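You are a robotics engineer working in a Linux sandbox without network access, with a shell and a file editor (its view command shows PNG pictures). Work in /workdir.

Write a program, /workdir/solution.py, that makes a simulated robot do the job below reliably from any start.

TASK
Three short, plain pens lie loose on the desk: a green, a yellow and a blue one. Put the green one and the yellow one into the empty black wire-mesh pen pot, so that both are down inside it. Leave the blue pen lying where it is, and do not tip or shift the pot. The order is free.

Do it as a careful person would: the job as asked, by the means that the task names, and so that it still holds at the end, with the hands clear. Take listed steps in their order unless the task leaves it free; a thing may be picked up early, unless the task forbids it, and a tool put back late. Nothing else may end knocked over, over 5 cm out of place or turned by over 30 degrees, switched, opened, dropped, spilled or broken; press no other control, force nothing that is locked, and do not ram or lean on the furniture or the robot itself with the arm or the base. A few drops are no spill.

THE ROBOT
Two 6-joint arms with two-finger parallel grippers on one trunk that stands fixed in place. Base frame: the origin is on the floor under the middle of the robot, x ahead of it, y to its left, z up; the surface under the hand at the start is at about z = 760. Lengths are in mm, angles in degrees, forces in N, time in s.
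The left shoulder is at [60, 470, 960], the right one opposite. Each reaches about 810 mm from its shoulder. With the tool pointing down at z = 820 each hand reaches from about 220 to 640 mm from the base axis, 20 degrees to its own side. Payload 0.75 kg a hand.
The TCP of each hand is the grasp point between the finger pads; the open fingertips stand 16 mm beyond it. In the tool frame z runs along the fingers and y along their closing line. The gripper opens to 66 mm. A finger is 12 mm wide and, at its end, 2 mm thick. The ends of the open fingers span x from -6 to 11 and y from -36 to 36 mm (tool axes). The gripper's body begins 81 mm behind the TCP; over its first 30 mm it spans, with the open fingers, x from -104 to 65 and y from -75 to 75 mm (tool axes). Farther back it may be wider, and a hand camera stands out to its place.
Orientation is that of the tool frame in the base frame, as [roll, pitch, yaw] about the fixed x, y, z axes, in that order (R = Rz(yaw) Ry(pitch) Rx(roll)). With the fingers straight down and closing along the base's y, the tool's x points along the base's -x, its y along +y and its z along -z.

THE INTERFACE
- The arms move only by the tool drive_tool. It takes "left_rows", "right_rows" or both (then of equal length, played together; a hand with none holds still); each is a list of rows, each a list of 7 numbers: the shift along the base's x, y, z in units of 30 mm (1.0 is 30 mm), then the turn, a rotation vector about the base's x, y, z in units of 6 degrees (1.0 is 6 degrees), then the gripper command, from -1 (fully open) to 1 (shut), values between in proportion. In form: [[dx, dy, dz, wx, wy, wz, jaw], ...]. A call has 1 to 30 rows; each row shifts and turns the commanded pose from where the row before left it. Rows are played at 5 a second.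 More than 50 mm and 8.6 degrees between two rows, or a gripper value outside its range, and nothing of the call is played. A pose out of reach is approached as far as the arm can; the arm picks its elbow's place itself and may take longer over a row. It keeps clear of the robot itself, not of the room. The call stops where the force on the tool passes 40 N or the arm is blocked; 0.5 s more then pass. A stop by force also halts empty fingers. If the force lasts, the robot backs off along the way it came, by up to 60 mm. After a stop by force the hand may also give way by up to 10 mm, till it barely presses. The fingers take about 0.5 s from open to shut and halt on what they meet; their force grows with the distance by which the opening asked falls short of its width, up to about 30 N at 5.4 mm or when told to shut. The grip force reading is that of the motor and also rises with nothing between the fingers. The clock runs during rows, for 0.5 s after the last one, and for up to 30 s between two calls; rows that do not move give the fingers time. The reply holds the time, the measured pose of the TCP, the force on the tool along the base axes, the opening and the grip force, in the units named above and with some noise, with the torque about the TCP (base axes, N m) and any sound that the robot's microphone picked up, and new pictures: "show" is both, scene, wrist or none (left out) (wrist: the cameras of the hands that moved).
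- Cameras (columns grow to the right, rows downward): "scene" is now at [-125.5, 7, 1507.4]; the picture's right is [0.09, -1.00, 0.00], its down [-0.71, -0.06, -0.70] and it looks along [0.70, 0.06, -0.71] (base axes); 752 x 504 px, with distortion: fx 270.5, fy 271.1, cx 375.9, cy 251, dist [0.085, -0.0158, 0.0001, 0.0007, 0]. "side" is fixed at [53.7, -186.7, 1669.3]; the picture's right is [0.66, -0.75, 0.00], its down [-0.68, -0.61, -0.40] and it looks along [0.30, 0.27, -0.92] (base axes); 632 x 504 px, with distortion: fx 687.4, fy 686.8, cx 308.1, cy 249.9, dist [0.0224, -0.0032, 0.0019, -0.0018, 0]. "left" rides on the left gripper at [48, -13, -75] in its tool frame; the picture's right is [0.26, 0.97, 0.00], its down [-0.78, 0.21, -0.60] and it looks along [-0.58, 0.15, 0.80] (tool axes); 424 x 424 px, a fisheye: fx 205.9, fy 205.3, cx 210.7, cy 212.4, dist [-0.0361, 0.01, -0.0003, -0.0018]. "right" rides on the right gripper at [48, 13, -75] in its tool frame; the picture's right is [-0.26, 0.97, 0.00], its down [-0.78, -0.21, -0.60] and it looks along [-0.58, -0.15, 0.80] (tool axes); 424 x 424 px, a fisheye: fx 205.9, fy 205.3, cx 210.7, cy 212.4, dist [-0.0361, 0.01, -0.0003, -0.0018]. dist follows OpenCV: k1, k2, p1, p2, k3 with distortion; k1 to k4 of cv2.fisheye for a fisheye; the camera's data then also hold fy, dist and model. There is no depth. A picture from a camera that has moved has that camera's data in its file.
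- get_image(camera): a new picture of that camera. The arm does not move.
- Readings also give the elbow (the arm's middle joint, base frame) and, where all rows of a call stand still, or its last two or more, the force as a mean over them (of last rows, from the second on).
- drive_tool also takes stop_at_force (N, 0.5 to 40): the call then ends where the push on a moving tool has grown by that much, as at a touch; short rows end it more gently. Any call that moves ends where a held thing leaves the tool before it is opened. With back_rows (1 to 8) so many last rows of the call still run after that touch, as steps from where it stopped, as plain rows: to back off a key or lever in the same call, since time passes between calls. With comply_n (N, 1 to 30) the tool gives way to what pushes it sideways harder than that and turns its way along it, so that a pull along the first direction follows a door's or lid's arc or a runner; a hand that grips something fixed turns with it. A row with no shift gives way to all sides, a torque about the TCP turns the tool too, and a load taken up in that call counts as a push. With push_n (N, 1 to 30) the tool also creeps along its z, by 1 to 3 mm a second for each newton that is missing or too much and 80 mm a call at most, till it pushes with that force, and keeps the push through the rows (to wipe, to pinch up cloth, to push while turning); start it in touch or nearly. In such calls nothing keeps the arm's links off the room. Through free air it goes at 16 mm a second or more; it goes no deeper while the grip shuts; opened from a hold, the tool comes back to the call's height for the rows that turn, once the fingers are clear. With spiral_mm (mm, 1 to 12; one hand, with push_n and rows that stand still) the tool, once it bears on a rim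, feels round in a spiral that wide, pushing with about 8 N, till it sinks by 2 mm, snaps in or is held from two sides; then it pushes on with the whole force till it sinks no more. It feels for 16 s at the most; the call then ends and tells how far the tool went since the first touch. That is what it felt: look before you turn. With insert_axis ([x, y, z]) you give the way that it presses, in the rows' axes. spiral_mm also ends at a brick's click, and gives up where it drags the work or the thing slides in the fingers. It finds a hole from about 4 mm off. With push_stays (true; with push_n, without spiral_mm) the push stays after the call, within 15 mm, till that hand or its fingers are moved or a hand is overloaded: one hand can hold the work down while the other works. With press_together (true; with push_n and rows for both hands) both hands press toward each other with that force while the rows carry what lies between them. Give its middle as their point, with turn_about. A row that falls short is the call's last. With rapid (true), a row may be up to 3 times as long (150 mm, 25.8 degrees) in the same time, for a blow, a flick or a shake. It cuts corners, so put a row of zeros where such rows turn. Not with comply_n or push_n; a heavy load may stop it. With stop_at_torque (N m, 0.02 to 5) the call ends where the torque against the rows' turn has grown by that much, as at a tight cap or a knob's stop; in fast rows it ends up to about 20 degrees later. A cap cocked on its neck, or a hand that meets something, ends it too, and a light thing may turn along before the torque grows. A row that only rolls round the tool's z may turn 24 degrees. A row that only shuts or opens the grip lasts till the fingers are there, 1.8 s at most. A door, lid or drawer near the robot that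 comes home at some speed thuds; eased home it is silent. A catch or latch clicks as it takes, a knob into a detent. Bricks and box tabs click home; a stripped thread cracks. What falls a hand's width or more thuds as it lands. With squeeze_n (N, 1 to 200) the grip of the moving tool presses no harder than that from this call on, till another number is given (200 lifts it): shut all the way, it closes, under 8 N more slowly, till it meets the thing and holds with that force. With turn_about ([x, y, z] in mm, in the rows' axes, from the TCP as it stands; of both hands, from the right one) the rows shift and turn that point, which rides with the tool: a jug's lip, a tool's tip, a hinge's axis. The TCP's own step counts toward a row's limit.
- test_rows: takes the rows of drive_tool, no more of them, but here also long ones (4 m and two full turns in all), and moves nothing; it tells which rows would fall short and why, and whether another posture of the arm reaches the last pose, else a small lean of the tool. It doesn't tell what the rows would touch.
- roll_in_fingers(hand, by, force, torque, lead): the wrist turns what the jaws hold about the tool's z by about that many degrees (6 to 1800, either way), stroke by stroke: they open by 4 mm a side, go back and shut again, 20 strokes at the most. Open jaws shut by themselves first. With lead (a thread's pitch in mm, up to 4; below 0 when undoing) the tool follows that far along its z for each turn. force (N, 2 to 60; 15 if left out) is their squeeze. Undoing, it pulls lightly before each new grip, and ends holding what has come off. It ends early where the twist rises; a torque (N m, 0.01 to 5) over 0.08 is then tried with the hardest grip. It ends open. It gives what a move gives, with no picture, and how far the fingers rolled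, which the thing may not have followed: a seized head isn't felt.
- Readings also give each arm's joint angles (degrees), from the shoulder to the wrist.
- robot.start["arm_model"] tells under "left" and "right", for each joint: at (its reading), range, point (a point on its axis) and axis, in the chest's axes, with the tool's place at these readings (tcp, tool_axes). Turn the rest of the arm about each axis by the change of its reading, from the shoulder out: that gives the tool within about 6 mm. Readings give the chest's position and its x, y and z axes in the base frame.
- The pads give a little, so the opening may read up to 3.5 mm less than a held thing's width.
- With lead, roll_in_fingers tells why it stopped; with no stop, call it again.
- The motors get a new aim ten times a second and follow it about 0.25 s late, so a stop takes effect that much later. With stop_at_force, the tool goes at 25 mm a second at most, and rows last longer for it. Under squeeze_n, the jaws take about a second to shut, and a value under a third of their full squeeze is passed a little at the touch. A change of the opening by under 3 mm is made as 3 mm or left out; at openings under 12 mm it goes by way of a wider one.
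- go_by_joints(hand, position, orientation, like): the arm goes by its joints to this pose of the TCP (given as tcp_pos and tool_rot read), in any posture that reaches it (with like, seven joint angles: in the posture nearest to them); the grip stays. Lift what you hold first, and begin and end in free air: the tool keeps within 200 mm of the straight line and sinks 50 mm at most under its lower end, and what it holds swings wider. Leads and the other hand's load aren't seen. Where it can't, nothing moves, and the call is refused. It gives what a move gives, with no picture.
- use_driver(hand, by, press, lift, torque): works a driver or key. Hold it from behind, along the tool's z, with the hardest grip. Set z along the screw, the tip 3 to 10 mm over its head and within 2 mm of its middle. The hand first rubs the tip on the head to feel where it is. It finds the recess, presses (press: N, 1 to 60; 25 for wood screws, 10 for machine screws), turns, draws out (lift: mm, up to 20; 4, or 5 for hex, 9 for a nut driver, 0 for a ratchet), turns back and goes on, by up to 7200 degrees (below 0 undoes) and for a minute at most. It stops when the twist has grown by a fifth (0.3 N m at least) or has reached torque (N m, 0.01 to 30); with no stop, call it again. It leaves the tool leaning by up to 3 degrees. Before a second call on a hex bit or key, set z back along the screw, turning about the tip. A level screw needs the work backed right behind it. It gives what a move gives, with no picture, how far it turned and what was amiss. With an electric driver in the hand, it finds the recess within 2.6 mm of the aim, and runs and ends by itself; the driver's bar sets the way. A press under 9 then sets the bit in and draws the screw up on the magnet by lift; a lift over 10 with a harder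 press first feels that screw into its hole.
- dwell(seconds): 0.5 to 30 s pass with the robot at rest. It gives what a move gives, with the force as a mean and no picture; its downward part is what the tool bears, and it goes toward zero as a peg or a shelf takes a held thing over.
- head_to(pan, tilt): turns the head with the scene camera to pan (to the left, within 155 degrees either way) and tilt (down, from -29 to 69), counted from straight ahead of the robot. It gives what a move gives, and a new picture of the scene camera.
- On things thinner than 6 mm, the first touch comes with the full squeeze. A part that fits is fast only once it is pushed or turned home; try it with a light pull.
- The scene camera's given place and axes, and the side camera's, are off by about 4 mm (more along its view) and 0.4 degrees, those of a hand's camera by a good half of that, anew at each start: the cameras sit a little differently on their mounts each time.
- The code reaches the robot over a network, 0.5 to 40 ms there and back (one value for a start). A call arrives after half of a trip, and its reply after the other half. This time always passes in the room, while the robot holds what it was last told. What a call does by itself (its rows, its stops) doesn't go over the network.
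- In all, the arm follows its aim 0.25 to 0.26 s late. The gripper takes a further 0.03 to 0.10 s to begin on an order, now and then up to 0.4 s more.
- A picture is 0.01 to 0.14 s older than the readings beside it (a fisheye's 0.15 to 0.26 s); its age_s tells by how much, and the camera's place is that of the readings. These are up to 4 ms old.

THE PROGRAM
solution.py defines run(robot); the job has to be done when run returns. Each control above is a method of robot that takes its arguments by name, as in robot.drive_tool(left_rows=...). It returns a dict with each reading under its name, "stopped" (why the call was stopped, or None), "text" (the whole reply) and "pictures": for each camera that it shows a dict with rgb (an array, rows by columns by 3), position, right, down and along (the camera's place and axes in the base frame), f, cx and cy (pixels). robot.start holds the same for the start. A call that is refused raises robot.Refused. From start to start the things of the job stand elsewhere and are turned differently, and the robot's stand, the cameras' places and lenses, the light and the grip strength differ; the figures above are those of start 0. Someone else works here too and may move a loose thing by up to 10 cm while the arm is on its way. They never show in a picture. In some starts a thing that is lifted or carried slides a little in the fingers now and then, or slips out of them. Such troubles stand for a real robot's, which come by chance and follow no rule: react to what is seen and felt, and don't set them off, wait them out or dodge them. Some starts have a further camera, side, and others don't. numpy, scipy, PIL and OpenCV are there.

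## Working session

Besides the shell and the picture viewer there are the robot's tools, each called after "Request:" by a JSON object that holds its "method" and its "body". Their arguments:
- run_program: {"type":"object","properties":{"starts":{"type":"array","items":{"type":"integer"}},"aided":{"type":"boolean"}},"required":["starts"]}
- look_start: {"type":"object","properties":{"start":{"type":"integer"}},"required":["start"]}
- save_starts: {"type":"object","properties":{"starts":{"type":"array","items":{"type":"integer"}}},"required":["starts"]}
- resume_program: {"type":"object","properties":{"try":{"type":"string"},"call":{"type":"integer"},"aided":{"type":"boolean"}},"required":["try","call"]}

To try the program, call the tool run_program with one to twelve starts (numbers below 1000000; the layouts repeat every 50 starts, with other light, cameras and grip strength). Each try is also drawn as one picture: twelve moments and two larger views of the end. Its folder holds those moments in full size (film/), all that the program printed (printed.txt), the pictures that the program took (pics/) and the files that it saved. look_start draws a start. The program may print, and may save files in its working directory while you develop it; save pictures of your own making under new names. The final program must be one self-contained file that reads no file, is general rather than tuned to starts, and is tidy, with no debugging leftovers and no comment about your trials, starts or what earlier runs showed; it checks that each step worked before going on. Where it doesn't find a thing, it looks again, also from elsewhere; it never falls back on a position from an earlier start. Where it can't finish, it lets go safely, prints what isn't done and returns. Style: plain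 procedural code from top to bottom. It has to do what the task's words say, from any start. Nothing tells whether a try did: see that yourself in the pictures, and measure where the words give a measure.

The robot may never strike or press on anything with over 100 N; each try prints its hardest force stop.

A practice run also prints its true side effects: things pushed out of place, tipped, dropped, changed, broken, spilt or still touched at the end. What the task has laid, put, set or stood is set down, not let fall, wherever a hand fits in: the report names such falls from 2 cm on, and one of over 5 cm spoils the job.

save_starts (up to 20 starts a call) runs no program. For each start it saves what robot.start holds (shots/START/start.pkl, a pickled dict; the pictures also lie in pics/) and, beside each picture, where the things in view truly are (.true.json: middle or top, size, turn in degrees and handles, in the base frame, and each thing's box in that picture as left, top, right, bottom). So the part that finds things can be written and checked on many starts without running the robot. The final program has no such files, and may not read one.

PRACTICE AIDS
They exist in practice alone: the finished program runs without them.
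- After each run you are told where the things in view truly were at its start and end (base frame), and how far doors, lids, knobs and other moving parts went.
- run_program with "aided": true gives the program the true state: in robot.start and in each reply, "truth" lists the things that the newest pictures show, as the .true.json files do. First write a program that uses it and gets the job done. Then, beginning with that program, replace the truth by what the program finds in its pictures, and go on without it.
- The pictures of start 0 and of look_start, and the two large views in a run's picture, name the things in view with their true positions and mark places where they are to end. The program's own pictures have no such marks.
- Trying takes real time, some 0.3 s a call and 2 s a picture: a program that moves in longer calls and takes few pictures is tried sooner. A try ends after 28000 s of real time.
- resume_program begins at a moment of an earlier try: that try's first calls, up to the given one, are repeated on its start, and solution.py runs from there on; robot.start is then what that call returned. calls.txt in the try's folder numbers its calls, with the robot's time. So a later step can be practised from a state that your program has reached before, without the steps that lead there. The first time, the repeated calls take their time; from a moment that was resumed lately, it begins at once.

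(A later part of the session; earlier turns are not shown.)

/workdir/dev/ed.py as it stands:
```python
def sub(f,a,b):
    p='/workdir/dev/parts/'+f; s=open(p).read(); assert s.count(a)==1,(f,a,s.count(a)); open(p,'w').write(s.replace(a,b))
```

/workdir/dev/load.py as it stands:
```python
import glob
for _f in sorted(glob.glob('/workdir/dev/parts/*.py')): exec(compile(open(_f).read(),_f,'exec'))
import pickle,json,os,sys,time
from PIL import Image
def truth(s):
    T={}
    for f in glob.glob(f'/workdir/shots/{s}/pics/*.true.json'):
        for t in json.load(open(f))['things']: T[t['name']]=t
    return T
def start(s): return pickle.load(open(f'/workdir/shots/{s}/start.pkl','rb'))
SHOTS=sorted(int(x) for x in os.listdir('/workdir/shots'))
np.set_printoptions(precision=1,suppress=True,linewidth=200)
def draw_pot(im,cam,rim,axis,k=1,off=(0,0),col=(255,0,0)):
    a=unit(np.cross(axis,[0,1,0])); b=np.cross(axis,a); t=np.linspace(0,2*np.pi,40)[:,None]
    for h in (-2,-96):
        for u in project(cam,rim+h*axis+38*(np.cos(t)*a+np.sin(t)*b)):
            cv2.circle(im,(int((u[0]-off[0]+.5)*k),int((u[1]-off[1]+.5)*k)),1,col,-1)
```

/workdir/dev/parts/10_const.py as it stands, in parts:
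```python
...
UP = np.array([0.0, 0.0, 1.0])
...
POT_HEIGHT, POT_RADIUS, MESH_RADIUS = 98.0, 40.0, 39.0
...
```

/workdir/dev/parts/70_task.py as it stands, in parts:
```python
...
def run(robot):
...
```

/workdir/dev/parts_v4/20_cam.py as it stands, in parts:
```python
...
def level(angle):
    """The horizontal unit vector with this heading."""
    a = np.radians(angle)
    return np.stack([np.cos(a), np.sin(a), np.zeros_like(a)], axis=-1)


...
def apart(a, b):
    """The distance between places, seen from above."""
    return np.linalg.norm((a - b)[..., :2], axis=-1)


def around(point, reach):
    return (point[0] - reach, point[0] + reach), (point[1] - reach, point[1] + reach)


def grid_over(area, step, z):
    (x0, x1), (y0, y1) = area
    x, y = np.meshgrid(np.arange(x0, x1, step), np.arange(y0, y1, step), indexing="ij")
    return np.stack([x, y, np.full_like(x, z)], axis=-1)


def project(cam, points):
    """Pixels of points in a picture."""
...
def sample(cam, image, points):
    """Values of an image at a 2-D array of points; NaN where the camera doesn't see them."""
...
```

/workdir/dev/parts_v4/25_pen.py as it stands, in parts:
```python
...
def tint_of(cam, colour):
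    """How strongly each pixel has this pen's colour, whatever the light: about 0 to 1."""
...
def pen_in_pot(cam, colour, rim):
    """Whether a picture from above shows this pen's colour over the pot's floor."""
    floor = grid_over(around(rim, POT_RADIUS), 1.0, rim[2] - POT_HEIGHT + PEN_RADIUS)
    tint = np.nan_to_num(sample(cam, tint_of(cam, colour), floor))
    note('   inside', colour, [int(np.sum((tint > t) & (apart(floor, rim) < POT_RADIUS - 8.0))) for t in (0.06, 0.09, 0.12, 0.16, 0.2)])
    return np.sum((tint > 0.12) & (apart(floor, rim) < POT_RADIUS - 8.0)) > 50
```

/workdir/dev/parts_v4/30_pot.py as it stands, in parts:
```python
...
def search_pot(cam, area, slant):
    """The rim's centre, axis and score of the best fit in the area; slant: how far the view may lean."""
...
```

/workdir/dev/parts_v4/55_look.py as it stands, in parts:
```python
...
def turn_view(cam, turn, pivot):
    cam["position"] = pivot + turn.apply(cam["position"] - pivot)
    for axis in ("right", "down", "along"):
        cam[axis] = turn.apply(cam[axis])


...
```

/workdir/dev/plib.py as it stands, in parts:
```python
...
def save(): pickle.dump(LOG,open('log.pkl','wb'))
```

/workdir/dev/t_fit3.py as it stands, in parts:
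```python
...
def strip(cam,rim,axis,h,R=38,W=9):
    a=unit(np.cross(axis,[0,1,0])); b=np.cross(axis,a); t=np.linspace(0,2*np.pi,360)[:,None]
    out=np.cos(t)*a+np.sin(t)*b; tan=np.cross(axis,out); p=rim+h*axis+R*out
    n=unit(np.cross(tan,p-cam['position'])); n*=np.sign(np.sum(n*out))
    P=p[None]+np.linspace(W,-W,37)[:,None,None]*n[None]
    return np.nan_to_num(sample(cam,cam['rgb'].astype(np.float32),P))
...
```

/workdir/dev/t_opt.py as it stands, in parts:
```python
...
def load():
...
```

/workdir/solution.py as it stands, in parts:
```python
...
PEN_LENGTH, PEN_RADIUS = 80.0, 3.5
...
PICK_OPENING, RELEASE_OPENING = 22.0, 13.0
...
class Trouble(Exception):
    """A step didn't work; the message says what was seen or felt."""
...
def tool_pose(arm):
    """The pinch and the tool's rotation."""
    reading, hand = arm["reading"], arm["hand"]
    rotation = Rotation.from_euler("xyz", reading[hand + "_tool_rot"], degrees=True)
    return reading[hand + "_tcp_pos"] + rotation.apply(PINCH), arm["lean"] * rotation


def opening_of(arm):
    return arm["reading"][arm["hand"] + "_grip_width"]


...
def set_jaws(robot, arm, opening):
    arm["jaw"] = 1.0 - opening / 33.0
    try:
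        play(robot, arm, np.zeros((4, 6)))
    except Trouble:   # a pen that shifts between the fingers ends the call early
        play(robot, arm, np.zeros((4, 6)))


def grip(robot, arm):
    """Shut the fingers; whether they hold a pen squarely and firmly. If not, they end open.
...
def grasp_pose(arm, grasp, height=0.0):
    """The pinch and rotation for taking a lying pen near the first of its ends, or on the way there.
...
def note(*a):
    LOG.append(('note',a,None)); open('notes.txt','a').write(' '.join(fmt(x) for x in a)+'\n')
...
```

```bash
cd /workdir && cat dev/parts/60_plan.py dev/parts/70_task.py; cat dev/build.sh; cat dev/wrap.py
```

```text
# ---------------------------------------------------------------- planning

PLATFORM_X, PLATFORM_Z = 181.0, 832.0   # the robot keeps its hands out of what is nearer and lower


def clearance(points, rim, blue):
    """How far each point is from the pot and, if its ends are known, from the blue pen."""
    gaps = np.hypot(np.maximum(apart(points, rim) - POT_RADIUS, 0.0), np.maximum(points[:, 2] - RIM_Z, 0.0))
    if blue is not None:
        to_blue = np.linalg.norm(points[:, None] - np.linspace(*blue, 17), axis=2).min(axis=1)
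        gaps = np.minimum(gaps, to_blue - PEN_RADIUS)
    return gaps


def grasp_pose(arm, grasp, height=0.0):
    """The pinch and rotation for taking a lying pen near the first of its ends, or on the way there.

    The last stretch follows the camera's line of sight, so the pen shows between the
    fingertips. Higher up, the hand stays back so that its fingers don't hide the pen.
    """
    near, far = grasp["ends"]
    heading = heading_of(far - near) + grasp["yaw"]
    rotation = tool_rotation(heading, grasp["tilt"], grasp["roll"])
    low, back = min(height, 60.0), np.interp(height, [20.0, 60.0, 120.0, 200.0], [0.0, 22.0, 48.0, 100.0])
    way = low * sight_line(arm, rotation) + (height - low) * UP - back * level(heading)
    return near + grasp["inset"] * unit(far - near) + way, rotation


def plan_grasp(arm, ends, rim, blue):
    """The least awkward grasp by the first end that touches nothing else, or None."""
    body, best = hand_points(PICK_OPENING), None
    doubt = 0.05 * np.linalg.norm(body, axis=1)   # the tool's lean is known only roughly
    yaws = sorted(np.arange(-40.0, 41.0, 10.0), key=abs)
    for tilt, yaw, roll in itertools.product((38.0, 32.0, 26.0, 20.0, 12.0), yaws, (0.0, -8.0, 8.0)):
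        wedge = np.sin(np.radians(yaw)) / np.tan(np.radians(73.0 - tilt))   # a finger's sloping edge rides on the pen
        cost = 0.6 * (38.0 - tilt) + 35.0 * wedge ** 2 + (roll / 4) ** 2
        if best and cost >= best["cost"]:
            continue
        grasp = {"ends": ends, "inset": 9.0 - 0.1 * abs(yaw), "tilt": tilt, "yaw": yaw, "roll": roll}
        way = np.array([grasp_pose(arm, grasp, height)[0] for height in (-6.0, 20.0, 40.0, 60.0, 90.0, 200.0)])
        pinch, rotation = grasp_pose(arm, grasp)
        points = way[:-1, None] + rotation.apply(body)
        gap = min(np.min(clearance(part, rim, blue) - doubt) for part in points)
        if yaw:   # the pen swings into line as the fingers shut
            swept = level(heading_of(ends[1] - ends[0]) + np.linspace(0.0, yaw, 4)[1:])
            tips = np.vstack([pinch + reach * swept for reach in (25.0, 40.0, 55.0, 70.0)])
            gap = min(gap, clearance(tips, rim, blue).min() - PEN_RADIUS)
        as_read = way[:-1, None] + (arm["lean"].inv() * rotation).apply(body)
        gap = min(gap, as_read[as_read[..., 2] < PLATFORM_Z, 0].min() - PLATFORM_X)
        if gap < 3.0:
            continue
        beyond = points[0, :, 0].max() - ends[:, 0].max()   # the desk's far side is crowded
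        cost += max(18.0 - gap, 0.0) ** 2 / 8 + max(beyond - 40.0, 0.0) / 6
        cost += max(strain(arm, place, rotation) for place in (way[0], *way[4:], np.r_[pinch[:2], CARRY_Z]))
        cost += sum(max(4.0 - np.linalg.norm(other - [tilt, yaw, roll]) / 4, 0.0) for other in arm["tried"])
        if cost < (best["cost"] if best else np.inf):
            best = dict(grasp, cost=cost, gap=gap)
    return best


def lift_over(points, radius, gap):
    """For each row of points: the lift that keeps them gap from a level ring round the origin."""
    room = gap ** 2 - (apart(points, 0.0) - radius) ** 2
    return np.where(room > 0, np.sqrt(np.abs(room)) - points[..., 2], -np.inf).max(axis=1)


def release_offset(heading, tilt, tip):
    """Where to let go, from the rim's centre, of a pen whose free end is at tip in the tool frame.

    The hand leans away from the heading and the pen back toward it. Both go straight
    down as deep as the fingers stay clear of the rim, and the pen of one that leans
    across the pot. The cost is the pen's fall, and more where it comes near the wall.
    """
    rotation = tool_rotation(heading, -tilt)
    shifts = np.arange(-24.0, 15.0)[:, None, None] * level(heading)
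    body = rotation.apply(hand_points(RELEASE_OPENING)) + shifts
    pen = rotation.apply(np.linspace(tip, tip - PEN_LENGTH * unit(tip), 41)) + shifts
    pen_gap = MESH_RADIUS - PEN_RADIUS - apart(pen, 0.0).max(axis=1)
    height = np.maximum(lift_over(body, MESH_RADIUS, RIM_GAP),
                        lift_over(pen, 0.0, 2 * PEN_RADIUS + 3.0) + LEANING_PEN_Z - RIM_Z)
    fall = height + pen[:, 0, 2] + POT_HEIGHT - 1.0
    cost = np.maximum(fall, 4.0) + np.maximum(RIM_GAP + 3.0 - pen_gap, 0.0) ** 2
    i = cost.argmin()
    return shifts[i, 0] + (height[i] + max(4.0 - fall[i], 0.0)) * UP, cost[i]


def plan_release(arm, rim, tip):
    """The heading and tilt that let the pen fall least, of those this arm reaches, or None."""
    heading, best = heading_of(arm["shoulder"] - rim), None
    for tilt in np.arange(5.0, 61.0, 5.0):
        offset, fall = release_offset(heading, tilt, tip)
        places = (rim + offset, np.r_[(rim + offset)[:2], CARRY_Z])
        cost = fall + max(strain(arm, place, tool_rotation(heading, -tilt)) for place in places)
        if fall < 42.0 and cost < (best["cost"] if best else np.inf):
            best = {"heading": heading, "tilt": tilt, "fall": fall, "cost": cost}
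    return best


def choose(arms, colour, ends, rim, blue):
    """The arm and the grasp with which this pen is easiest to take and to put in."""
    options = []
    for arm, turned in itertools.product(arms, (ends, ends[::-1])):
        grasp = plan_grasp(arm, turned, rim, blue)
        if grasp:
            tip = (PEN_LENGTH - grasp["inset"]) * level(86.0 - grasp["tilt"])[[1, 2, 0]]
            release = plan_release(arm, rim, tip)
            if release:
                options.append((grasp["cost"] + release["cost"], arm, dict(grasp, colour=colour)))
                note('option', colour, arm['hand'], {k: v for k, v in grasp.items() if k != 'ends'}, release['tilt'], release['fall'], release['cost'])
    if not options:
        raise Trouble(f"neither hand gets at the {colour} pen")
    return min(options, key=lambda option: option[0])[1:]


# ---------------------------------------------------------------- the job

LOOKOUTS = [np.array([x, y, DESK_Z]) for y in (0.0, 220.0, -220.0) for x in (330.0, 480.0)]


def make_room(robot, arms, arm):
    for other in arms:
        if other is not arm:
            park(robot, other)


def find_pot(robot, arms, scene):
    """The rim's centre, and a hand's picture of the pot from above."""
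    for spot, arm in itertools.product([search_pot(scene, DESK_AREA, 0.5)[0]] + LOOKOUTS, arms):
        make_room(robot, arms, arm)
        for _ in range(2):
            cam = look_at(robot, arm, spot)
            rim = see_pot(arm, cam, DESK_AREA) if cam else None
            if rim is None:
                break
            if apart(rim, spot) < 50.0:
                return rim, cam
            spot = rim
    raise Trouble("the pot isn't to be seen")


def find_pen(robot, arms, scene, colour, rim):
    """The pen's ends, the pot's rim and the blue pen's ends, as a hand sees them from over the pen."""
    for first_spot in [search_pen(scene, tint_of(scene, colour), DESK_AREA)[0]] + LOOKOUTS:
        for arm in sorted(arms, key=lambda arm: apart(arm["shoulder"], first_spot)):
            make_room(robot, arms, arm)
            spot = first_spot
            for _ in range(2):
                cam = look_at(robot, arm, spot)
                if not cam:
                    break
                seen = see_pot(arm, cam, around(rim, 70.0), 0.55)
                ends = lying_pen(cam, colour, DESK_AREA)
                if ends is None:
                    break
                if is_whole(ends) and apart(ends.mean(axis=0), spot) < 60.0:
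                    return ends, rim if seen is None else seen, lying_pen(cam, "blue", around(spot, 150.0))
                spot = ends.mean(axis=0)
    raise Trouble(f"the {colour} pen isn't to be seen")


def follow_pen(cam, grasp, slack):
    """The grasp with the pen's ends as seen now, if they are still about where they were."""
    ends = lying_pen(cam, grasp["colour"], around(grasp["ends"].mean(axis=0), slack + 10.0))
    if is_whole(ends):
        for turned, least in ((ends, 0.0), (ends[::-1], 13.0)):   # the point is no hold
            if apart(turned, grasp["ends"]).max() < slack and np.diff(turned, axis=0)[0] @ np.diff(grasp["ends"], axis=0)[0] > 0:
                return dict(grasp, ends=turned, inset=max(grasp["inset"], least))
    raise Trouble(f"the {grasp['colour']} pen isn't seen where it was")


def follow_pot(arm, cam, rim, slack):
    """The rim's centre as seen now, if the pot is still about where it was."""
    expected = pot_in_view(cam, rim)
    seen = see_pot(arm, cam, around(rim, 130.0), 0.45 if expected else 0.62)
    if seen is None and not expected:
        return rim
    if seen is None or apart(seen, rim) > slack:
        raise Trouble("the pot isn't seen where it was")
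    return seen


def pick(robot, arm, grasp, rim):
    """Come down on the pen step by step, watching it and the pot, and lift it.

    A pen that the hand can only come at askew is just turned into line and left lying.
    """
    rise(robot, arm)
    set_jaws(robot, arm, PICK_OPENING)
    move(robot, arm, *grasp_pose(arm, grasp, 200.0))
    cam = look(robot, arm)
    rim = follow_pot(arm, cam, rim, 60.0)
    grasp = follow_pen(cam, grasp, 60.0)
    again = plan_grasp(arm, grasp["ends"], rim, lying_pen(cam, "blue", around(grasp["ends"][0], 150.0)))
    if again is None:
        raise Trouble(f"there is no room to take the {grasp['colour']} pen")
    grasp.update(again)
    arm["tried"].append(np.array([grasp["tilt"], grasp["yaw"], grasp["roll"]]))
    note('again', {k: v for k, v in grasp.items() if k != 'ends'})
    for height, slack in ((120.0, 30.0), (60.0, 20.0), (20.0, 15.0)):
        move(robot, arm, *grasp_pose(arm, grasp, height))
        cam = look(robot, arm)
        note('pick', height, tool_pose(arm)[0] - grasp_pose(arm, grasp, height)[0])
        if height > 20.0:
            rim = follow_pot(arm, cam, rim, slack)
        grasp = follow_pen(cam, grasp, slack)
    settle(robot, arm, *grasp_pose(arm, grasp, 12.0), 25.0, 2.5)
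    touch_desk(robot, arm)
    for opening in (17.0, 13.5, 10.0, 6.5):   # little by little, so that the pen swings into line
        set_jaws(robot, arm, opening)
    if abs(grasp["yaw"]) > 15.0:
        set_jaws(robot, arm, PICK_OPENING)
    elif grip(robot, arm):
        note('shut', tool_pose(arm)[0] - grasp_pose(arm, grasp)[0], grasp['inset'], opening_of(arm), arm['reading'][arm['hand'] + '_wrist_force'])
        arm["grasp"], arm["tried"] = grasp, []
    else:
        raise Trouble(f"the fingers have missed the {grasp['colour']} pen")
    rise(robot, arm)


def put(robot, arm, rim):
    """Lower the held pen into the pot step by step, watching both, and let go at the bottom."""
    cam = look_at(robot, arm, rim) or look(robot, arm)
    tip = see_tip(arm, cam)
    rim = follow_pot(arm, cam, rim, 50.0)
    plan = plan_release(arm, rim, tip)
    if plan is None:
        lay_down(robot, arm, rim)
        raise Trouble(f"the {arm['hand']} hand doesn't reach into the pot")
    note('release', plan)
    rotation = tool_rotation(plan["heading"], -plan["tilt"])
    offset = release_offset(plan["heading"], plan["tilt"], tip)[0]
    for height, step, slack in ((95.0, 25.0, 28.0), (55.0, 12.0, 12.0), (22.0, 12.0, 8.0)):
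        settle(robot, arm, rim + np.r_[offset[:2], max(height, offset[2] + 10.0)], rotation, step, 7.0)
        cam = look(robot, arm)
        seen = see_pot(arm, cam, around(rim, 130.0))
        note('put', height, seen)
        if seen is None or apart(seen, rim) > slack:
            raise Trouble("the pot isn't seen where it was")
        rim = seen
        if height > 50.0:
            offset, cost = release_offset(plan["heading"], plan["tilt"], see_tip(arm, cam))
            note('   offset', offset, cost)
            if cost > plan["fall"] + 12.0:
                raise Trouble("the pen has slid in the fingers")
    settle(robot, arm, rim + offset, rotation, 6.0, 4.5)
    note('down', tool_pose(arm)[0] - rim - offset, *search_pot(look(robot, arm), around(rim, 20.0), 0.5)[::2])
    set_jaws(robot, arm, RELEASE_OPENING)
    arm["grasp"] = None
    rise(robot, arm)


def lay_down(robot, arm, rim):
    """Put the held pen back on the desk where it came from, or as near as the pot allows."""
    rise(robot, arm)
    pinch, rotation = grasp_pose(arm, arm["grasp"])
    points = np.vstack([pinch + rotation.apply(hand_points(PICK_OPENING)), np.linspace(*arm["grasp"]["ends"], 9)])
    shift = np.zeros(3)
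    while clearance(points + shift, rim, None).min() < 8.0:
        shift += 10.0 * level(heading_of(pinch - rim))
    move(robot, arm, np.r_[(pinch + shift)[:2], CARRY_Z], rotation)
    move(robot, arm, pinch + shift + 20.0 * sight_line(arm, rotation), rotation)
    touch_desk(robot, arm)
    set_jaws(robot, arm, PICK_OPENING)
    arm["grasp"] = None
    rise(robot, arm)


def check_grip(robot, arm):
    """After a step that didn't work: keep a pen that is held firmly, and else open the fingers."""
    if arm["grasp"]:
        set_jaws(robot, arm, 0.0)
        if not holds_pen(arm):
            arm["grasp"] = None
            set_jaws(robot, arm, RELEASE_OPENING)


def run(robot):
    arms = [new_arm(robot.start, hand) for hand in ("left", "right")]
    left_over, rim = list(WANTED), None
    try:
        for arm in arms:
            find_mount(robot, arm)
    except Trouble as trouble:
        print(f"Going on with the cameras' places as given: {trouble}.")

    for turn in range(ROUNDS + 1):
        try:
            for arm in arms:
                check_grip(robot, arm)
                park(robot, arm)
            holder = next((arm for arm in arms if arm["grasp"]), None)
            scene = robot.head_to(pan=0.0, tilt=52.0)["pictures"]["scene"]
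            note('ROUND', turn)
            rim, cam = find_pot(robot, arms if turn % 2 else arms[::-1], scene)
            left_over = [colour for colour in WANTED
                         if (holder and holder["grasp"]["colour"] == colour) or not pen_in_pot(cam, colour, rim)]
            if not left_over or turn == ROUNDS:
                break
            if holder:
                make_room(robot, arms, holder)
            else:
                colour = left_over[turn % len(left_over)]
                ends, rim, blue = find_pen(robot, arms, scene, colour, rim)
                holder, grasp = choose(arms, colour, ends, rim, blue)
                make_room(robot, arms, holder)
                pick(robot, holder, grasp, rim)
            if holder["grasp"]:
                put(robot, holder, rim)
        except Trouble as trouble:
            note('TROUBLE', str(trouble))
            print(f"Looking again: {trouble}.")

    for arm in arms:
        try:
            if arm["grasp"] and holds_pen(arm):
                lay_down(robot, arm, rim)
            park(robot, arm)
        except Trouble as trouble:
            print(f"Not tidied up: {trouble}.")
    for colour in left_over:
        print(f"Not done: the {colour} pen isn't seen in the pot.")
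    if not left_over:
        print("Done: the green and the yellow pen are in the pot.")
cd /workdir; cat dev/parts/*.py dev/wrap.py > solution.py; python3 -m py_compile solution.py


# ---- development logging
import pickle, traceback
LOG=[]
np.set_printoptions(precision=1,suppress=True,linewidth=200)
def fmt(x):
    if isinstance(x,(float,np.floating)): return str(round(float(x),2))
    if isinstance(x,(tuple,list)): return "("+" ".join(fmt(y) for y in x)+")"
    if isinstance(x,dict): return " ".join(k+"="+fmt(v) for k,v in x.items())
    return str(x)
def note(*a):
    LOG.append(('note',a,None)); open('notes.txt','a').write(' '.join(fmt(x) for x in a)+'\n')
class Spy:
    def __init__(s,r): s._r=r; s.start=r.start; s.Refused=r.Refused; LOG.append(('start',{},r.start))
    def __getattr__(s,n):
        f=getattr(s._r,n)
        def g(**k):
            r=f(**k); LOG.append((n,k,r))
            if r.get('stopped'): note('STOPPED',r['stopped'])
            return r
        return g
_run=run
def run(robot):
    try: _run(Spy(robot))
    except Exception: note(traceback.format_exc()); raise
    finally: pickle.dump(LOG,open('log.pkl','wb'))
```

```bash
cd /workdir && ls | head -50; ls dev; cat dev/summ.py; ls runs 2>/dev/null | tail -5; cat dev/t_calls.py
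```

```text
__pycache__
dev
lay.py
pics
runs
shots
solution.py
start0
v
a1.py
a2.py
a3.py
a4.py
a5.py
build.sh
ed.py
geo.py
kin.py
load.py
mc.pkl
mc2.pkl
mkset.py
p1.py
p2.py
p3.py
parts
parts_v1
parts_v2
parts_v3
parts_v4
plib.py
probe
rend.py
set.pkl
set2.pkl
set3.pkl
sheet.py
show.sh
summ.py
t1.py
t2.py
t_band.py
t_band2.py
t_band3.py
t_band4.py
t_band5.py
t_calls.py
t_fall.py
t_fing.py
t_fing2.py
t_fit.py
t_fit2.py
t_fit3.py
t_gap.py
t_grip.py
t_grip2.py
t_ins.py
t_lead.py
t_lead2.py
t_m3.py
t_mask.py
t_mc.py
t_mc2.py
t_mc3.py
t_mc4.py
t_mount.py
t_mount2.py
t_moved.py
t_opt.py
t_opt2.py
t_opt3.py
t_ov.py
t_pen.py
t_pot.py
t_reach.py
t_rim.py
t_scene.py
t_short.py
t_sw.py
t_taper.py
t_tip.py
t_txt.py
t_view.py
t_when.py
wrap.py
import sys,glob,pickle,numpy as np,re
for run in sorted(sum([glob.glob(f'/workdir/runs/{a}*') for a in sys.argv[1:]],[]),key=lambda r:(r.split('/')[-1][:3],int(r.split('start')[-1]))):
    try: L=pickle.load(open(run+'/log.pkl','rb'))
    except Exception as e: print(run,e); continue
    T0={};T={};ev=[]
    for n,k,r in L:
        if n=='note':
            if k[0]=='TROUBLE': ev.append('T:'+re.sub(r'stopped in row (\d+) \(\w+ hand\):',r'r\1',k[1])[:60].replace('the ',''))
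            if k[0]=='release': ev.append('rel%d/%d'%(k[1]['tilt'],k[1]['fall']))
            if k[0]=='shut': ev.append('w%.1f'%k[3])
            if 'Traceback' in str(k[0]): ev.append('CRASH')
            continue
        for t in r.get('truth') or []:
            T[t['name']]=t; T0.setdefault(t['name'],t)
    out=[]
    if 'pen pot' in T:
        pot=np.array(T['pen pot']['centre'])
        out.append('pot(%d,%d) d%.1f'%(*T0['pen pot']['centre'][:2],np.linalg.norm(pot-T0['pen pot']['centre'])))
        for c in('green','yellow'):
            p=np.array(T[c+' mini pen']['centre']); out.append(c[0]+('IN' if np.linalg.norm((p-pot)[:2])<34 and p[2]<815 else '--OUT--'))
        out.append('blue d%.0f'%np.linalg.norm(np.array(T['blue mini pen']['centre'])-T0['blue mini pen']['centre']))
    print(run.split('/')[-1],*out,'|',' '.join(ev))
029_start163
029_start252
029_start302
029_start52
029_start67
# t_calls.py RUN NOTE k before after : calls around the k-th note of that kind
exec(open('/workdir/dev/load.py').read())
run,kind,k,b,a=sys.argv[1],sys.argv[2],*map(int,sys.argv[3:6])
L=pickle.load(open(f'/workdir/runs/{run}/log.pkl','rb'))
j=[i for i,(n,kk,r) in enumerate(L) if n=='note' and str(kk[0]).strip()==kind][k]
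idx=[i for i,x in enumerate(L) if x[0]=='drive_tool']
for i in [i for i in idx if i<j][-b:]+[i for i in idx if i>j][:a]:
    n,kk,r=L[i]; h='left' if 'left_rows' in kk else 'right'; rows=np.array(kk[h+'_rows'])
    R=Rotation.from_euler('xyz',r[h+'_tool_rot'],degrees=True)
    T={t['name']:t for t in r.get('truth') or []}
    print(i,h[0],len(rows),'cmd',rows[:,:3].sum(0)*30,'pinch',r[h+'_tcp_pos']+R.apply(PINCH),'F',np.array(r[h+'_wrist_force']),'w',r[h+'_grip_width'],'q',np.round(r[h+'_joint angles']).astype(int)[[0,1,3,4,5,6]],*[(n[:5],t['centre'],t['foot_top_z'][0]) for n,t in T.items() if len(sys.argv)>6 and n in(sys.argv[6]+' mini pen','pen pot')])
    t=r['text'].split('\n')[0]
    if 'short' in r['text'] or r['stopped']: print('     ',t[:330])
```

```bash
cd /workdir && cat dev/load.py; cat > dev/t_in2.py <<'EOF'
# evaluate inside tests on logged survey pictures
exec(open('/workdir/dev/load.py').read())
import glob, multiprocessing as mp
def one(run):
    out=[]
    try: L=pickle.load(open(run+'/log.pkl','rb'))
    except Exception: return out
    T={}; cam=None; rimn=None; done=set()
    for i,(n,k,r) in enumerate(L):
        if n!='note':
            for t in r.get('truth') or []: T[t['name']]=t
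            if n=='get_image': cam=dict(r['pictures'][k['camera']]); ci=i; hand=k['camera']
            continue
        if k[0].strip()=='pot': rimn=k[1]
        if k[0].strip()=='inside' and ci not in done and 'pen pot' in T:
            done.add(ci)
            rim,axis,score=search_pot(cam,around(rimn,40.),4.0)
            turn=Rotation.align_vectors([UP],[axis])[0]; piv=cam['position'].copy()
            c=dict(cam); turn_view(c,turn,piv); rim=piv+turn.apply(rim-piv)
            pot=np.array(T['pen pot']['centre'])
            for col in ('green','yellow','blue'):
                if col+' mini pen' not in T: continue
                p=np.array(T[col+' mini pen']['centre']); inside=np.linalg.norm((p-pot)[:2])<34 and p[2]<815
                out.append(dict(run=run.split('/')[-1],i=ci,hand=hand,col=col,inside=inside,p=p-pot*[1,1,0],rim=rim,cam={k:v for k,v in c.items()},score=score))
    return out
if __name__=='__main__':
    runs=sorted(r for r in glob.glob('/workdir/runs/0*') if int(r.split('/')[-1][:3])>=18)
    with mp.Pool(8) as p: res=sum(p.map(one,runs),[])
    pickle.dump(res,open('/workdir/dev/in2.pkl','wb')); print(len(res))
EOF
nproc; time python3 dev/t_in2.py
```

```text
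import glob
for _f in sorted(glob.glob('/workdir/dev/parts/*.py')): exec(compile(open(_f).read(),_f,'exec'))
import pickle,json,os,sys,time
from PIL import Image
def truth(s):
    T={}
    for f in glob.glob(f'/workdir/shots/{s}/pics/*.true.json'):
        for t in json.load(open(f))['things']: T[t['name']]=t
    return T
def start(s): return pickle.load(open(f'/workdir/shots/{s}/start.pkl','rb'))
SHOTS=sorted(int(x) for x in os.listdir('/workdir/shots'))
np.set_printoptions(precision=1,suppress=True,linewidth=200)
def draw_pot(im,cam,rim,axis,k=1,off=(0,0),col=(255,0,0)):
    a=unit(np.cross(axis,[0,1,0])); b=np.cross(axis,a); t=np.linspace(0,2*np.pi,40)[:,None]
    for h in (-2,-96):
        for u in project(cam,rim+h*axis+38*(np.cos(t)*a+np.sin(t)*b)):
            cv2.circle(im,(int((u[0]-off[0]+.5)*k),int((u[1]-off[1]+.5)*k)),1,col,-1)
2
912
real	1m35.128s
user	3m2.295s
sys	0m4.705s
```

```bash
cd /workdir && cat > dev/t_in3.py <<'EOF'
exec(open('/workdir/dev/load.py').read())
res=pickle.load(open('/workdir/dev/in2.pkl','rb'))
def count(r,z,rad,thr=0.12):
    rim=r['rim']; g=grid_over(around(rim,POT_RADIUS),1.0,rim[2]-POT_HEIGHT+z)
    if 'tint' not in r: r['tint']=tint_of(r['cam'],r['col'])
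    t=np.nan_to_num(sample(r['cam'],r['tint'],g))
    return int(np.sum((t>thr)&(apart(g,rim)<rad)))
for z,rad,thr in ((3.5,32,.12),(9.5,34,.12),(9.5,36,.12),(9.5,36,.16),(9.5,37,.12),(15,36,.12),(20,36,.12),(30,36,.12)):
    I=sorted((count(r,z,rad,thr),r['run'],r['i'],r['col']) for r in res if r['inside'])
    O=sorted(((count(r,z,rad,thr),r['run'],r['i'],r['col']) for r in res if not r['inside'] and r['col']!='blue'),reverse=True)
    print(z,rad,thr,'IN',len(I),[x[0] for x in I[:14]],'OUT',len(O),[x[0] for x in O[:10]])
    print('    ',I[:3],O[:3])
EOF
python3 dev/t_in3.py
```

```text
3.5 32 0.12 IN 289 [13, 22, 27, 29, 35, 62, 71, 75, 86, 91, 94, 94, 95, 96] OUT 319 [180, 22, 11, 10, 8, 6, 3, 3, 3, 3]
     [(13, '029_start155', 168, 'green'), (22, '025_start55', 195, 'green'), (27, '029_start155', 449, 'green')] [(180, '022_start2', 122, 'green'), (22, '022_start10', 283, 'yellow'), (11, '020_start5', 124, 'yellow')]
9.5 34 0.12 IN 289 [74, 84, 88, 89, 97, 99, 103, 119, 125, 128, 130, 133, 135, 136] OUT 319 [279, 22, 12, 10, 9, 7, 6, 6, 5, 3]
     [(74, '029_start155', 168, 'green'), (84, '025_start55', 195, 'green'), (88, '029_start155', 252, 'green')] [(279, '022_start2', 122, 'green'), (22, '022_start10', 283, 'yellow'), (12, '020_start5', 124, 'yellow')]
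9.5 36 0.12 IN 289 [99, 106, 112, 114, 121, 124, 127, 139, 151, 153, 153, 155, 160, 161] OUT 319 [336, 22, 13, 10, 9, 7, 6, 6, 5, 3]
     [(99, '029_start155', 168, 'green'), (106, '025_start55', 195, 'green'), (112, '029_start155', 252, 'green')] [(336, '022_start2', 122, 'green'), (22, '022_start10', 283, 'yellow'), (13, '020_start5', 124, 'yellow')]
9.5 36 0.16 IN 289 [83, 91, 95, 97, 102, 103, 114, 121, 122, 123, 124, 127, 127, 128] OUT 319 [310, 1, 0, 0, 0, 0, 0, 0, 0, 0]
     [(83, '029_start155', 168, 'green'), (91, '025_start55', 195, 'green'), (95, '029_start155', 449, 'green')] [(310, '022_start2', 122, 'green'), (1, '022_start10', 283, 'yellow'), (0, '029_start67', 230, 'green')]
9.5 37 0.12 IN 289 [111, 117, 123, 125, 133, 137, 140, 150, 163, 165, 166, 166, 172, 174] OUT 319 [364, 22, 13, 10, 10, 7, 6, 6, 5, 3]
     [(111, '029_start155', 168, 'green'), (117, '025_start55', 195, 'green'), (123, '029_start155', 252, 'green')] [(364, '022_start2', 122, 'green'), (22, '022_start10', 283, 'yellow'), (13, '020_start5', 124, 'yellow')]
15 36 0.12 IN 289 [132, 142, 147, 149, 151, 154, 162, 162, 164, 166, 173, 173, 175, 175] OUT 319 [372, 20, 11, 10, 10, 9, 6, 5, 4, 4]
     [(132, '028_start67', 265, 'green'), (142, '029_start155', 168, 'green'), (147, '025_start55', 195, 'green')] [(372, '022_start2', 122, 'green'), (20, '022_start10', 283, 'yellow'), (11, '020_start5', 124, 'yellow')]
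20 36 0.12 IN 289 [153, 155, 172, 175, 177, 179, 180, 180, 184, 185, 186, 189, 191, 193] OUT 319 [403, 17, 14, 13, 11, 8, 6, 6, 5, 5]
     [(153, '028_start67', 265, 'green'), (155, '028_start67', 108, 'green'), (172, '029_start155', 168, 'green')] [(403, '022_start2', 122, 'green'), (17, '022_start10', 283, 'yellow'), (14, '025_start55', 20, 'yellow')]
30 36 0.12 IN 289 [178, 182, 196, 196, 197, 199, 203, 212, 212, 213, 214, 216, 216, 219] OUT 319 [467, 37, 23, 20, 17, 17, 11, 9, 8, 5]
     [(178, '028_start67', 265, 'green'), (182, '028_start67', 108, 'green'), (196, '029_start52', 110, 'green')] [(467, '022_start2', 122, 'green'), (37, '028_start67', 173, 'yellow'), (23, '029_start302', 409, 'yellow')]
```

```bash
cd /workdir && cat > dev/t_in4.py <<'EOF'
exec(open('/workdir/dev/load.py').read())
res=pickle.load(open('/workdir/dev/in2.pkl','rb'))
ims=[]
for run,i,col in (('022_start2',122,'green'),('029_start155',168,'green'),('022_start10',283,'yellow')):
    r=next(r for r in res if (r['run'],r['i'],r['col'])==(run,i,col)); print(run,r['p'],r['hand'],r['score'])
    cam=r['cam']; u=project(cam,r['rim']-49*UP); x0,y0=int(u[0])-80,int(u[1])-80
    im=cv2.resize(cam['rgb'][max(y0,0):y0+160,max(x0,0):x0+160],None,fx=3,fy=3,interpolation=cv2.INTER_CUBIC)
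    for p in project(cam,r['rim']-88.5*UP+36*level(np.arange(0,360,15.))): cv2.circle(im,(int((p[0]-x0+.5)*3),int((p[1]-y0+.5)*3)),1,(255,0,0),-1)
    ims.append(im)
Image.fromarray(np.hstack(ims)).save('v/in4.png')
EOF
python3 dev/t_in4.py; grep -n -A6 -B6 "inside green" runs/022_start2/notes.txt | sed -n 1,60p
```

```text
022_start2 [ -9. -41. 934.] right 0.7820629510206352
029_start155 [ 11.  22. 803.] right 0.8696712343119168
022_start10 [ -9. 116. 763.] left 0.8104720205043234
1-mount left [ 0.1 -1.8 -0.1] 0.97
2-mount right [-0.8  1.  -1.1] 0.87
3-ROUND 0
4-   pot [381.4  62.4 868.2] [ 0.4 -3.1] 0.86
5:   inside green (0 0 0 0 0)
6-   inside yellow (35 9 0 0 0)
7-   pot [389.9  56.6 860.4] [-0.7  0.4] 0.96
8-   pen green 0.32 ([ 409.4 -131.5  763.5] 74.5 18.26)
9-   pen blue 0.01 None
10-option green right inset=9.0 tilt=38.0 yaw=0.0 roll=0.0 cost=0.07 gap=84.85 30.0 10.99 11.42
11-   pot [380.6  55.7 857.9] [ 0.8 -0.9] 0.9
--
63-   offset [ 10.5  17.  -22.5] 9.18
64-   pot [383.2  61.1 864.3] [-0.2  0.4] 0.76
65-put 22.0 [383.1  61.2 864.2]
66-down [ 0.8 -1.1 -0.3] [384.   60.4 864.3] 0.52
67-ROUND 3
68-   pot [379.9  49.6 864.8] [-0.2  0.7] 0.91
69:   inside green (702 628 581 516 455)
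70-   inside yellow (21 4 0 0 0)
71-   pot [380.9  55.8 862.9] [0.3 0. ] 0.9
72-   pen yellow 0.5 ([408.  130.8 763.5] 75.0 -20.9)
73-   pen blue 0.44 ([409.1 233.7 763.5] 78.0 -21.29)
74-option yellow left inset=9.0 tilt=38.0 yaw=-30.0 roll=-15.0 cost=18.75 gap=24.42 20.0 7.92 7.92
75-   pot [383.4  69.2 848.3] [ 1.1 -2. ] 0.78
--
92-   touch [415.5 130.7 762.4] (-7.7 9.7 13.2)
93-   eased [415.6 130.7 762.7] (-3.4 7.0 5.3)
94-shut [-0.8 -5.5  0.5] 9.0 0.0 (-2.4 3.8 5.5)
95-TROUBLE the fingers have missed the yellow pen
96-ROUND 4
97-   pot [383.5  57.9 866.6] [ 0.5 -1.7] 0.78
98:   inside green (661 598 537 467 391)
99-   inside yellow (76 9 0 0 0)
100-   pot [385.1  47.2 865.8] [-1.5  2.2] 0.85
101-   pen yellow 0.45 ([402.8 113.6 763.5] 76.0 -23.14)
102-   pen blue 0.45 ([410.6 227.8 763.5] 77.0 -21.33)
103-option yellow left inset=9.0 tilt=38.0 yaw=-30.0 roll=-15.0 cost=28.18 gap=10.19 20.0 7.92 7.92
104-   pot [385.   65.7 853.1] [ 1.2 -1.1] 0.83
--
121-   touch [409.6 119.1 763. ] (-8.0 10.0 10.9)
122-   eased [409.8 118.8 763.2] (-2.3 4.5 1.8)
123-shut [ 1.3 -3.6  2.2] 9.0 0.0 (-4.0 2.8 5.0)
124-TROUBLE the fingers have missed the yellow pen
125-ROUND 5
126-   pot [383.6  44.  865.9] [-1.8  2.1] 0.82
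127:   inside green (732 666 606 535 458)
128-   inside yellow (19 0 0 0 0)
129-   pot [381.1  51.6 863.6] [-0.6 -0.1] 0.85
130-   pen yellow 0.47 ([398.3 111.1 763.5] 75.0 -28.03)
131-   pen blue 0.46 ([407.1 228.6 763.5] 77.0 -21.44)
132-option yellow left inset=9.0 tilt=38.0 yaw=-30.0 roll=-15.0 cost=40.82 gap=6.3 20.0 7.92 7.92
133-   pot [382.7  65.5 852.5] [ 1.5 -0.5] 0.87
--
150-   touch [407.7 112.8 762. ] (-9.8 11.2 13.7)
151-   eased [408.1 112.7 762.3] (-4.9 5.8 5.6)
152-STOPPED stopped in row 1 (left hand): the force on the tool passed its limit at 40 N (the readings are from after the stop); the commanded pose is now the measured one
153-TROUBLE the left arm stopped: stopped in row 1 (left hand): the force on the tool passed its limit at 40 N (the readings are from after the stop); the commanded pose is now the measured one
154-ROUND 6
155-   pot [383.3  56.3 866.8] [-0.6  0.2] 0.83
```

View /workdir/v/in4.png

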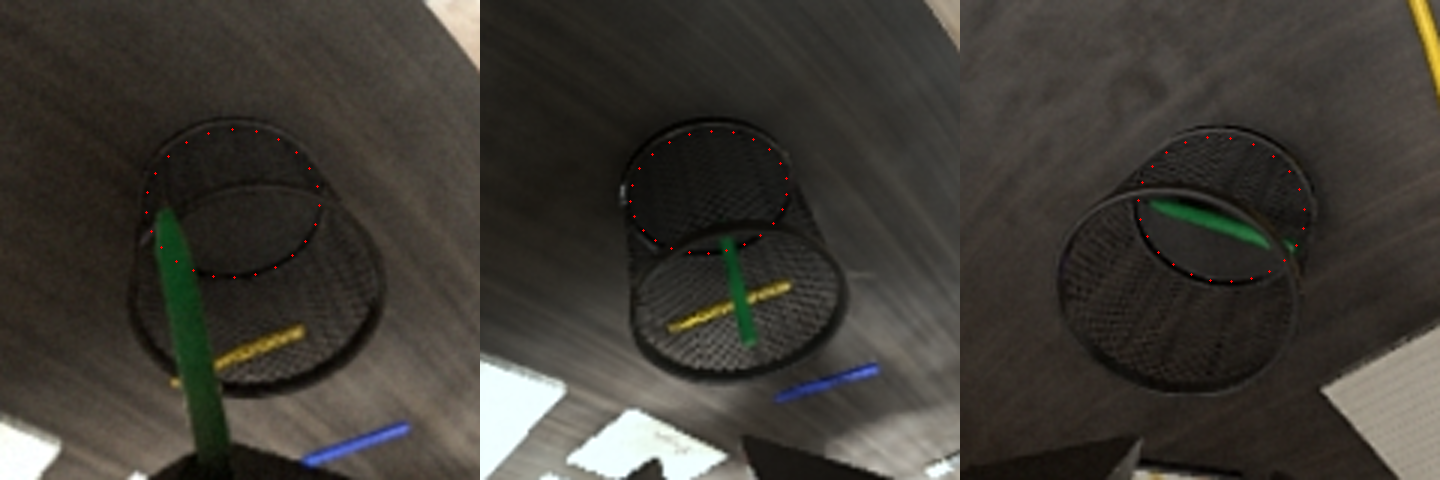

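```bash
cd /workdir && cp -r dev/parts dev/parts_v5 && cat > /tmp/e.py <<'EOF'
exec(open('dev/ed.py').read())
sub('25_pen.py','''    """Whether a picture from above shows this pen's colour over the pot's floor."""
    floor = grid_over(around(rim, POT_RADIUS), 1.0, rim[2] - POT_HEIGHT + PEN_RADIUS)
    tint = np.nan_to_num(sample(cam, tint_of(cam, colour), floor))
    note('   inside', colour, [int(np.sum((tint > t) & (apart(floor, rim) < POT_RADIUS - 8.0))) for t in (0.06, 0.09, 0.12, 0.16, 0.2)])
    return np.sum((tint > 0.12) & (apart(floor, rim) < POT_RADIUS - 8.0)) > 50
''','''    """Whether a picture from above shows this pen's colour within the hoop at the pot's foot.

    Only there the desk doesn't show through the pot.
    """
    hoop = grid_over(around(rim, POT_RADIUS), 1.0, rim[2] - POT_HEIGHT + 9.5)
    tint = np.nan_to_num(sample(cam, tint_of(cam, colour), hoop))
    note('   inside', colour, [int(np.sum((tint > t) & (apart(hoop, rim) < POT_RADIUS - 4.0))) for t in (0.06, 0.09, 0.12, 0.16, 0.2)])
    return np.sum((tint > 0.16) & (apart(hoop, rim) < POT_RADIUS - 4.0)) > 30
''')
sub('70_task.py','''    if abs(grasp["yaw"]) > 15.0:
        set_jaws(robot, arm, PICK_OPENING)
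    elif grip(robot, arm):
        note('shut', tool_pose(arm)[0] - grasp_pose(arm, grasp)[0], grasp['inset'], opening_of(arm), arm['reading'][arm['hand'] + '_wrist_force'])
        arm["grasp"], arm["tried"] = grasp, []
    else:
        raise Trouble(f"the fingers have missed the {grasp['colour']} pen")
''','''    if not grip(robot, arm):
        raise Trouble(f"the fingers have missed the {grasp['colour']} pen")
    note('shut', tool_pose(arm)[0] - grasp_pose(arm, grasp)[0], grasp['inset'], opening_of(arm), arm['reading'][arm['hand'] + '_wrist_force'])
    if abs(grasp["yaw"]) > 15.0:
        set_jaws(robot, arm, PICK_OPENING)
    else:
        arm["grasp"], arm["tried"] = grasp, []
''')
EOF
python3 /tmp/e.py && sh dev/build.sh && grep -n "def pen_in_pot" -A12 solution.py
```

```text
205:def pen_in_pot(cam, colour, rim):
206-    """Whether a picture from above shows this pen's colour within the hoop at the pot's foot.
207-
208-    Only there the desk doesn't show through the pot.
209-    """
210-    hoop = grid_over(around(rim, POT_RADIUS), 1.0, rim[2] - POT_HEIGHT + 9.5)
211-    tint = np.nan_to_num(sample(cam, tint_of(cam, colour), hoop))
212-    note('   inside', colour, [int(np.sum((tint > t) & (apart(hoop, rim) < POT_RADIUS - 4.0))) for t in (0.06, 0.09, 0.12, 0.16, 0.2)])
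213-    return np.sum((tint > 0.16) & (apart(hoop, rim) < POT_RADIUS - 4.0)) > 30
214-
215-
216-# ---------------------------------------------------------------- seeing the pot
217-
```

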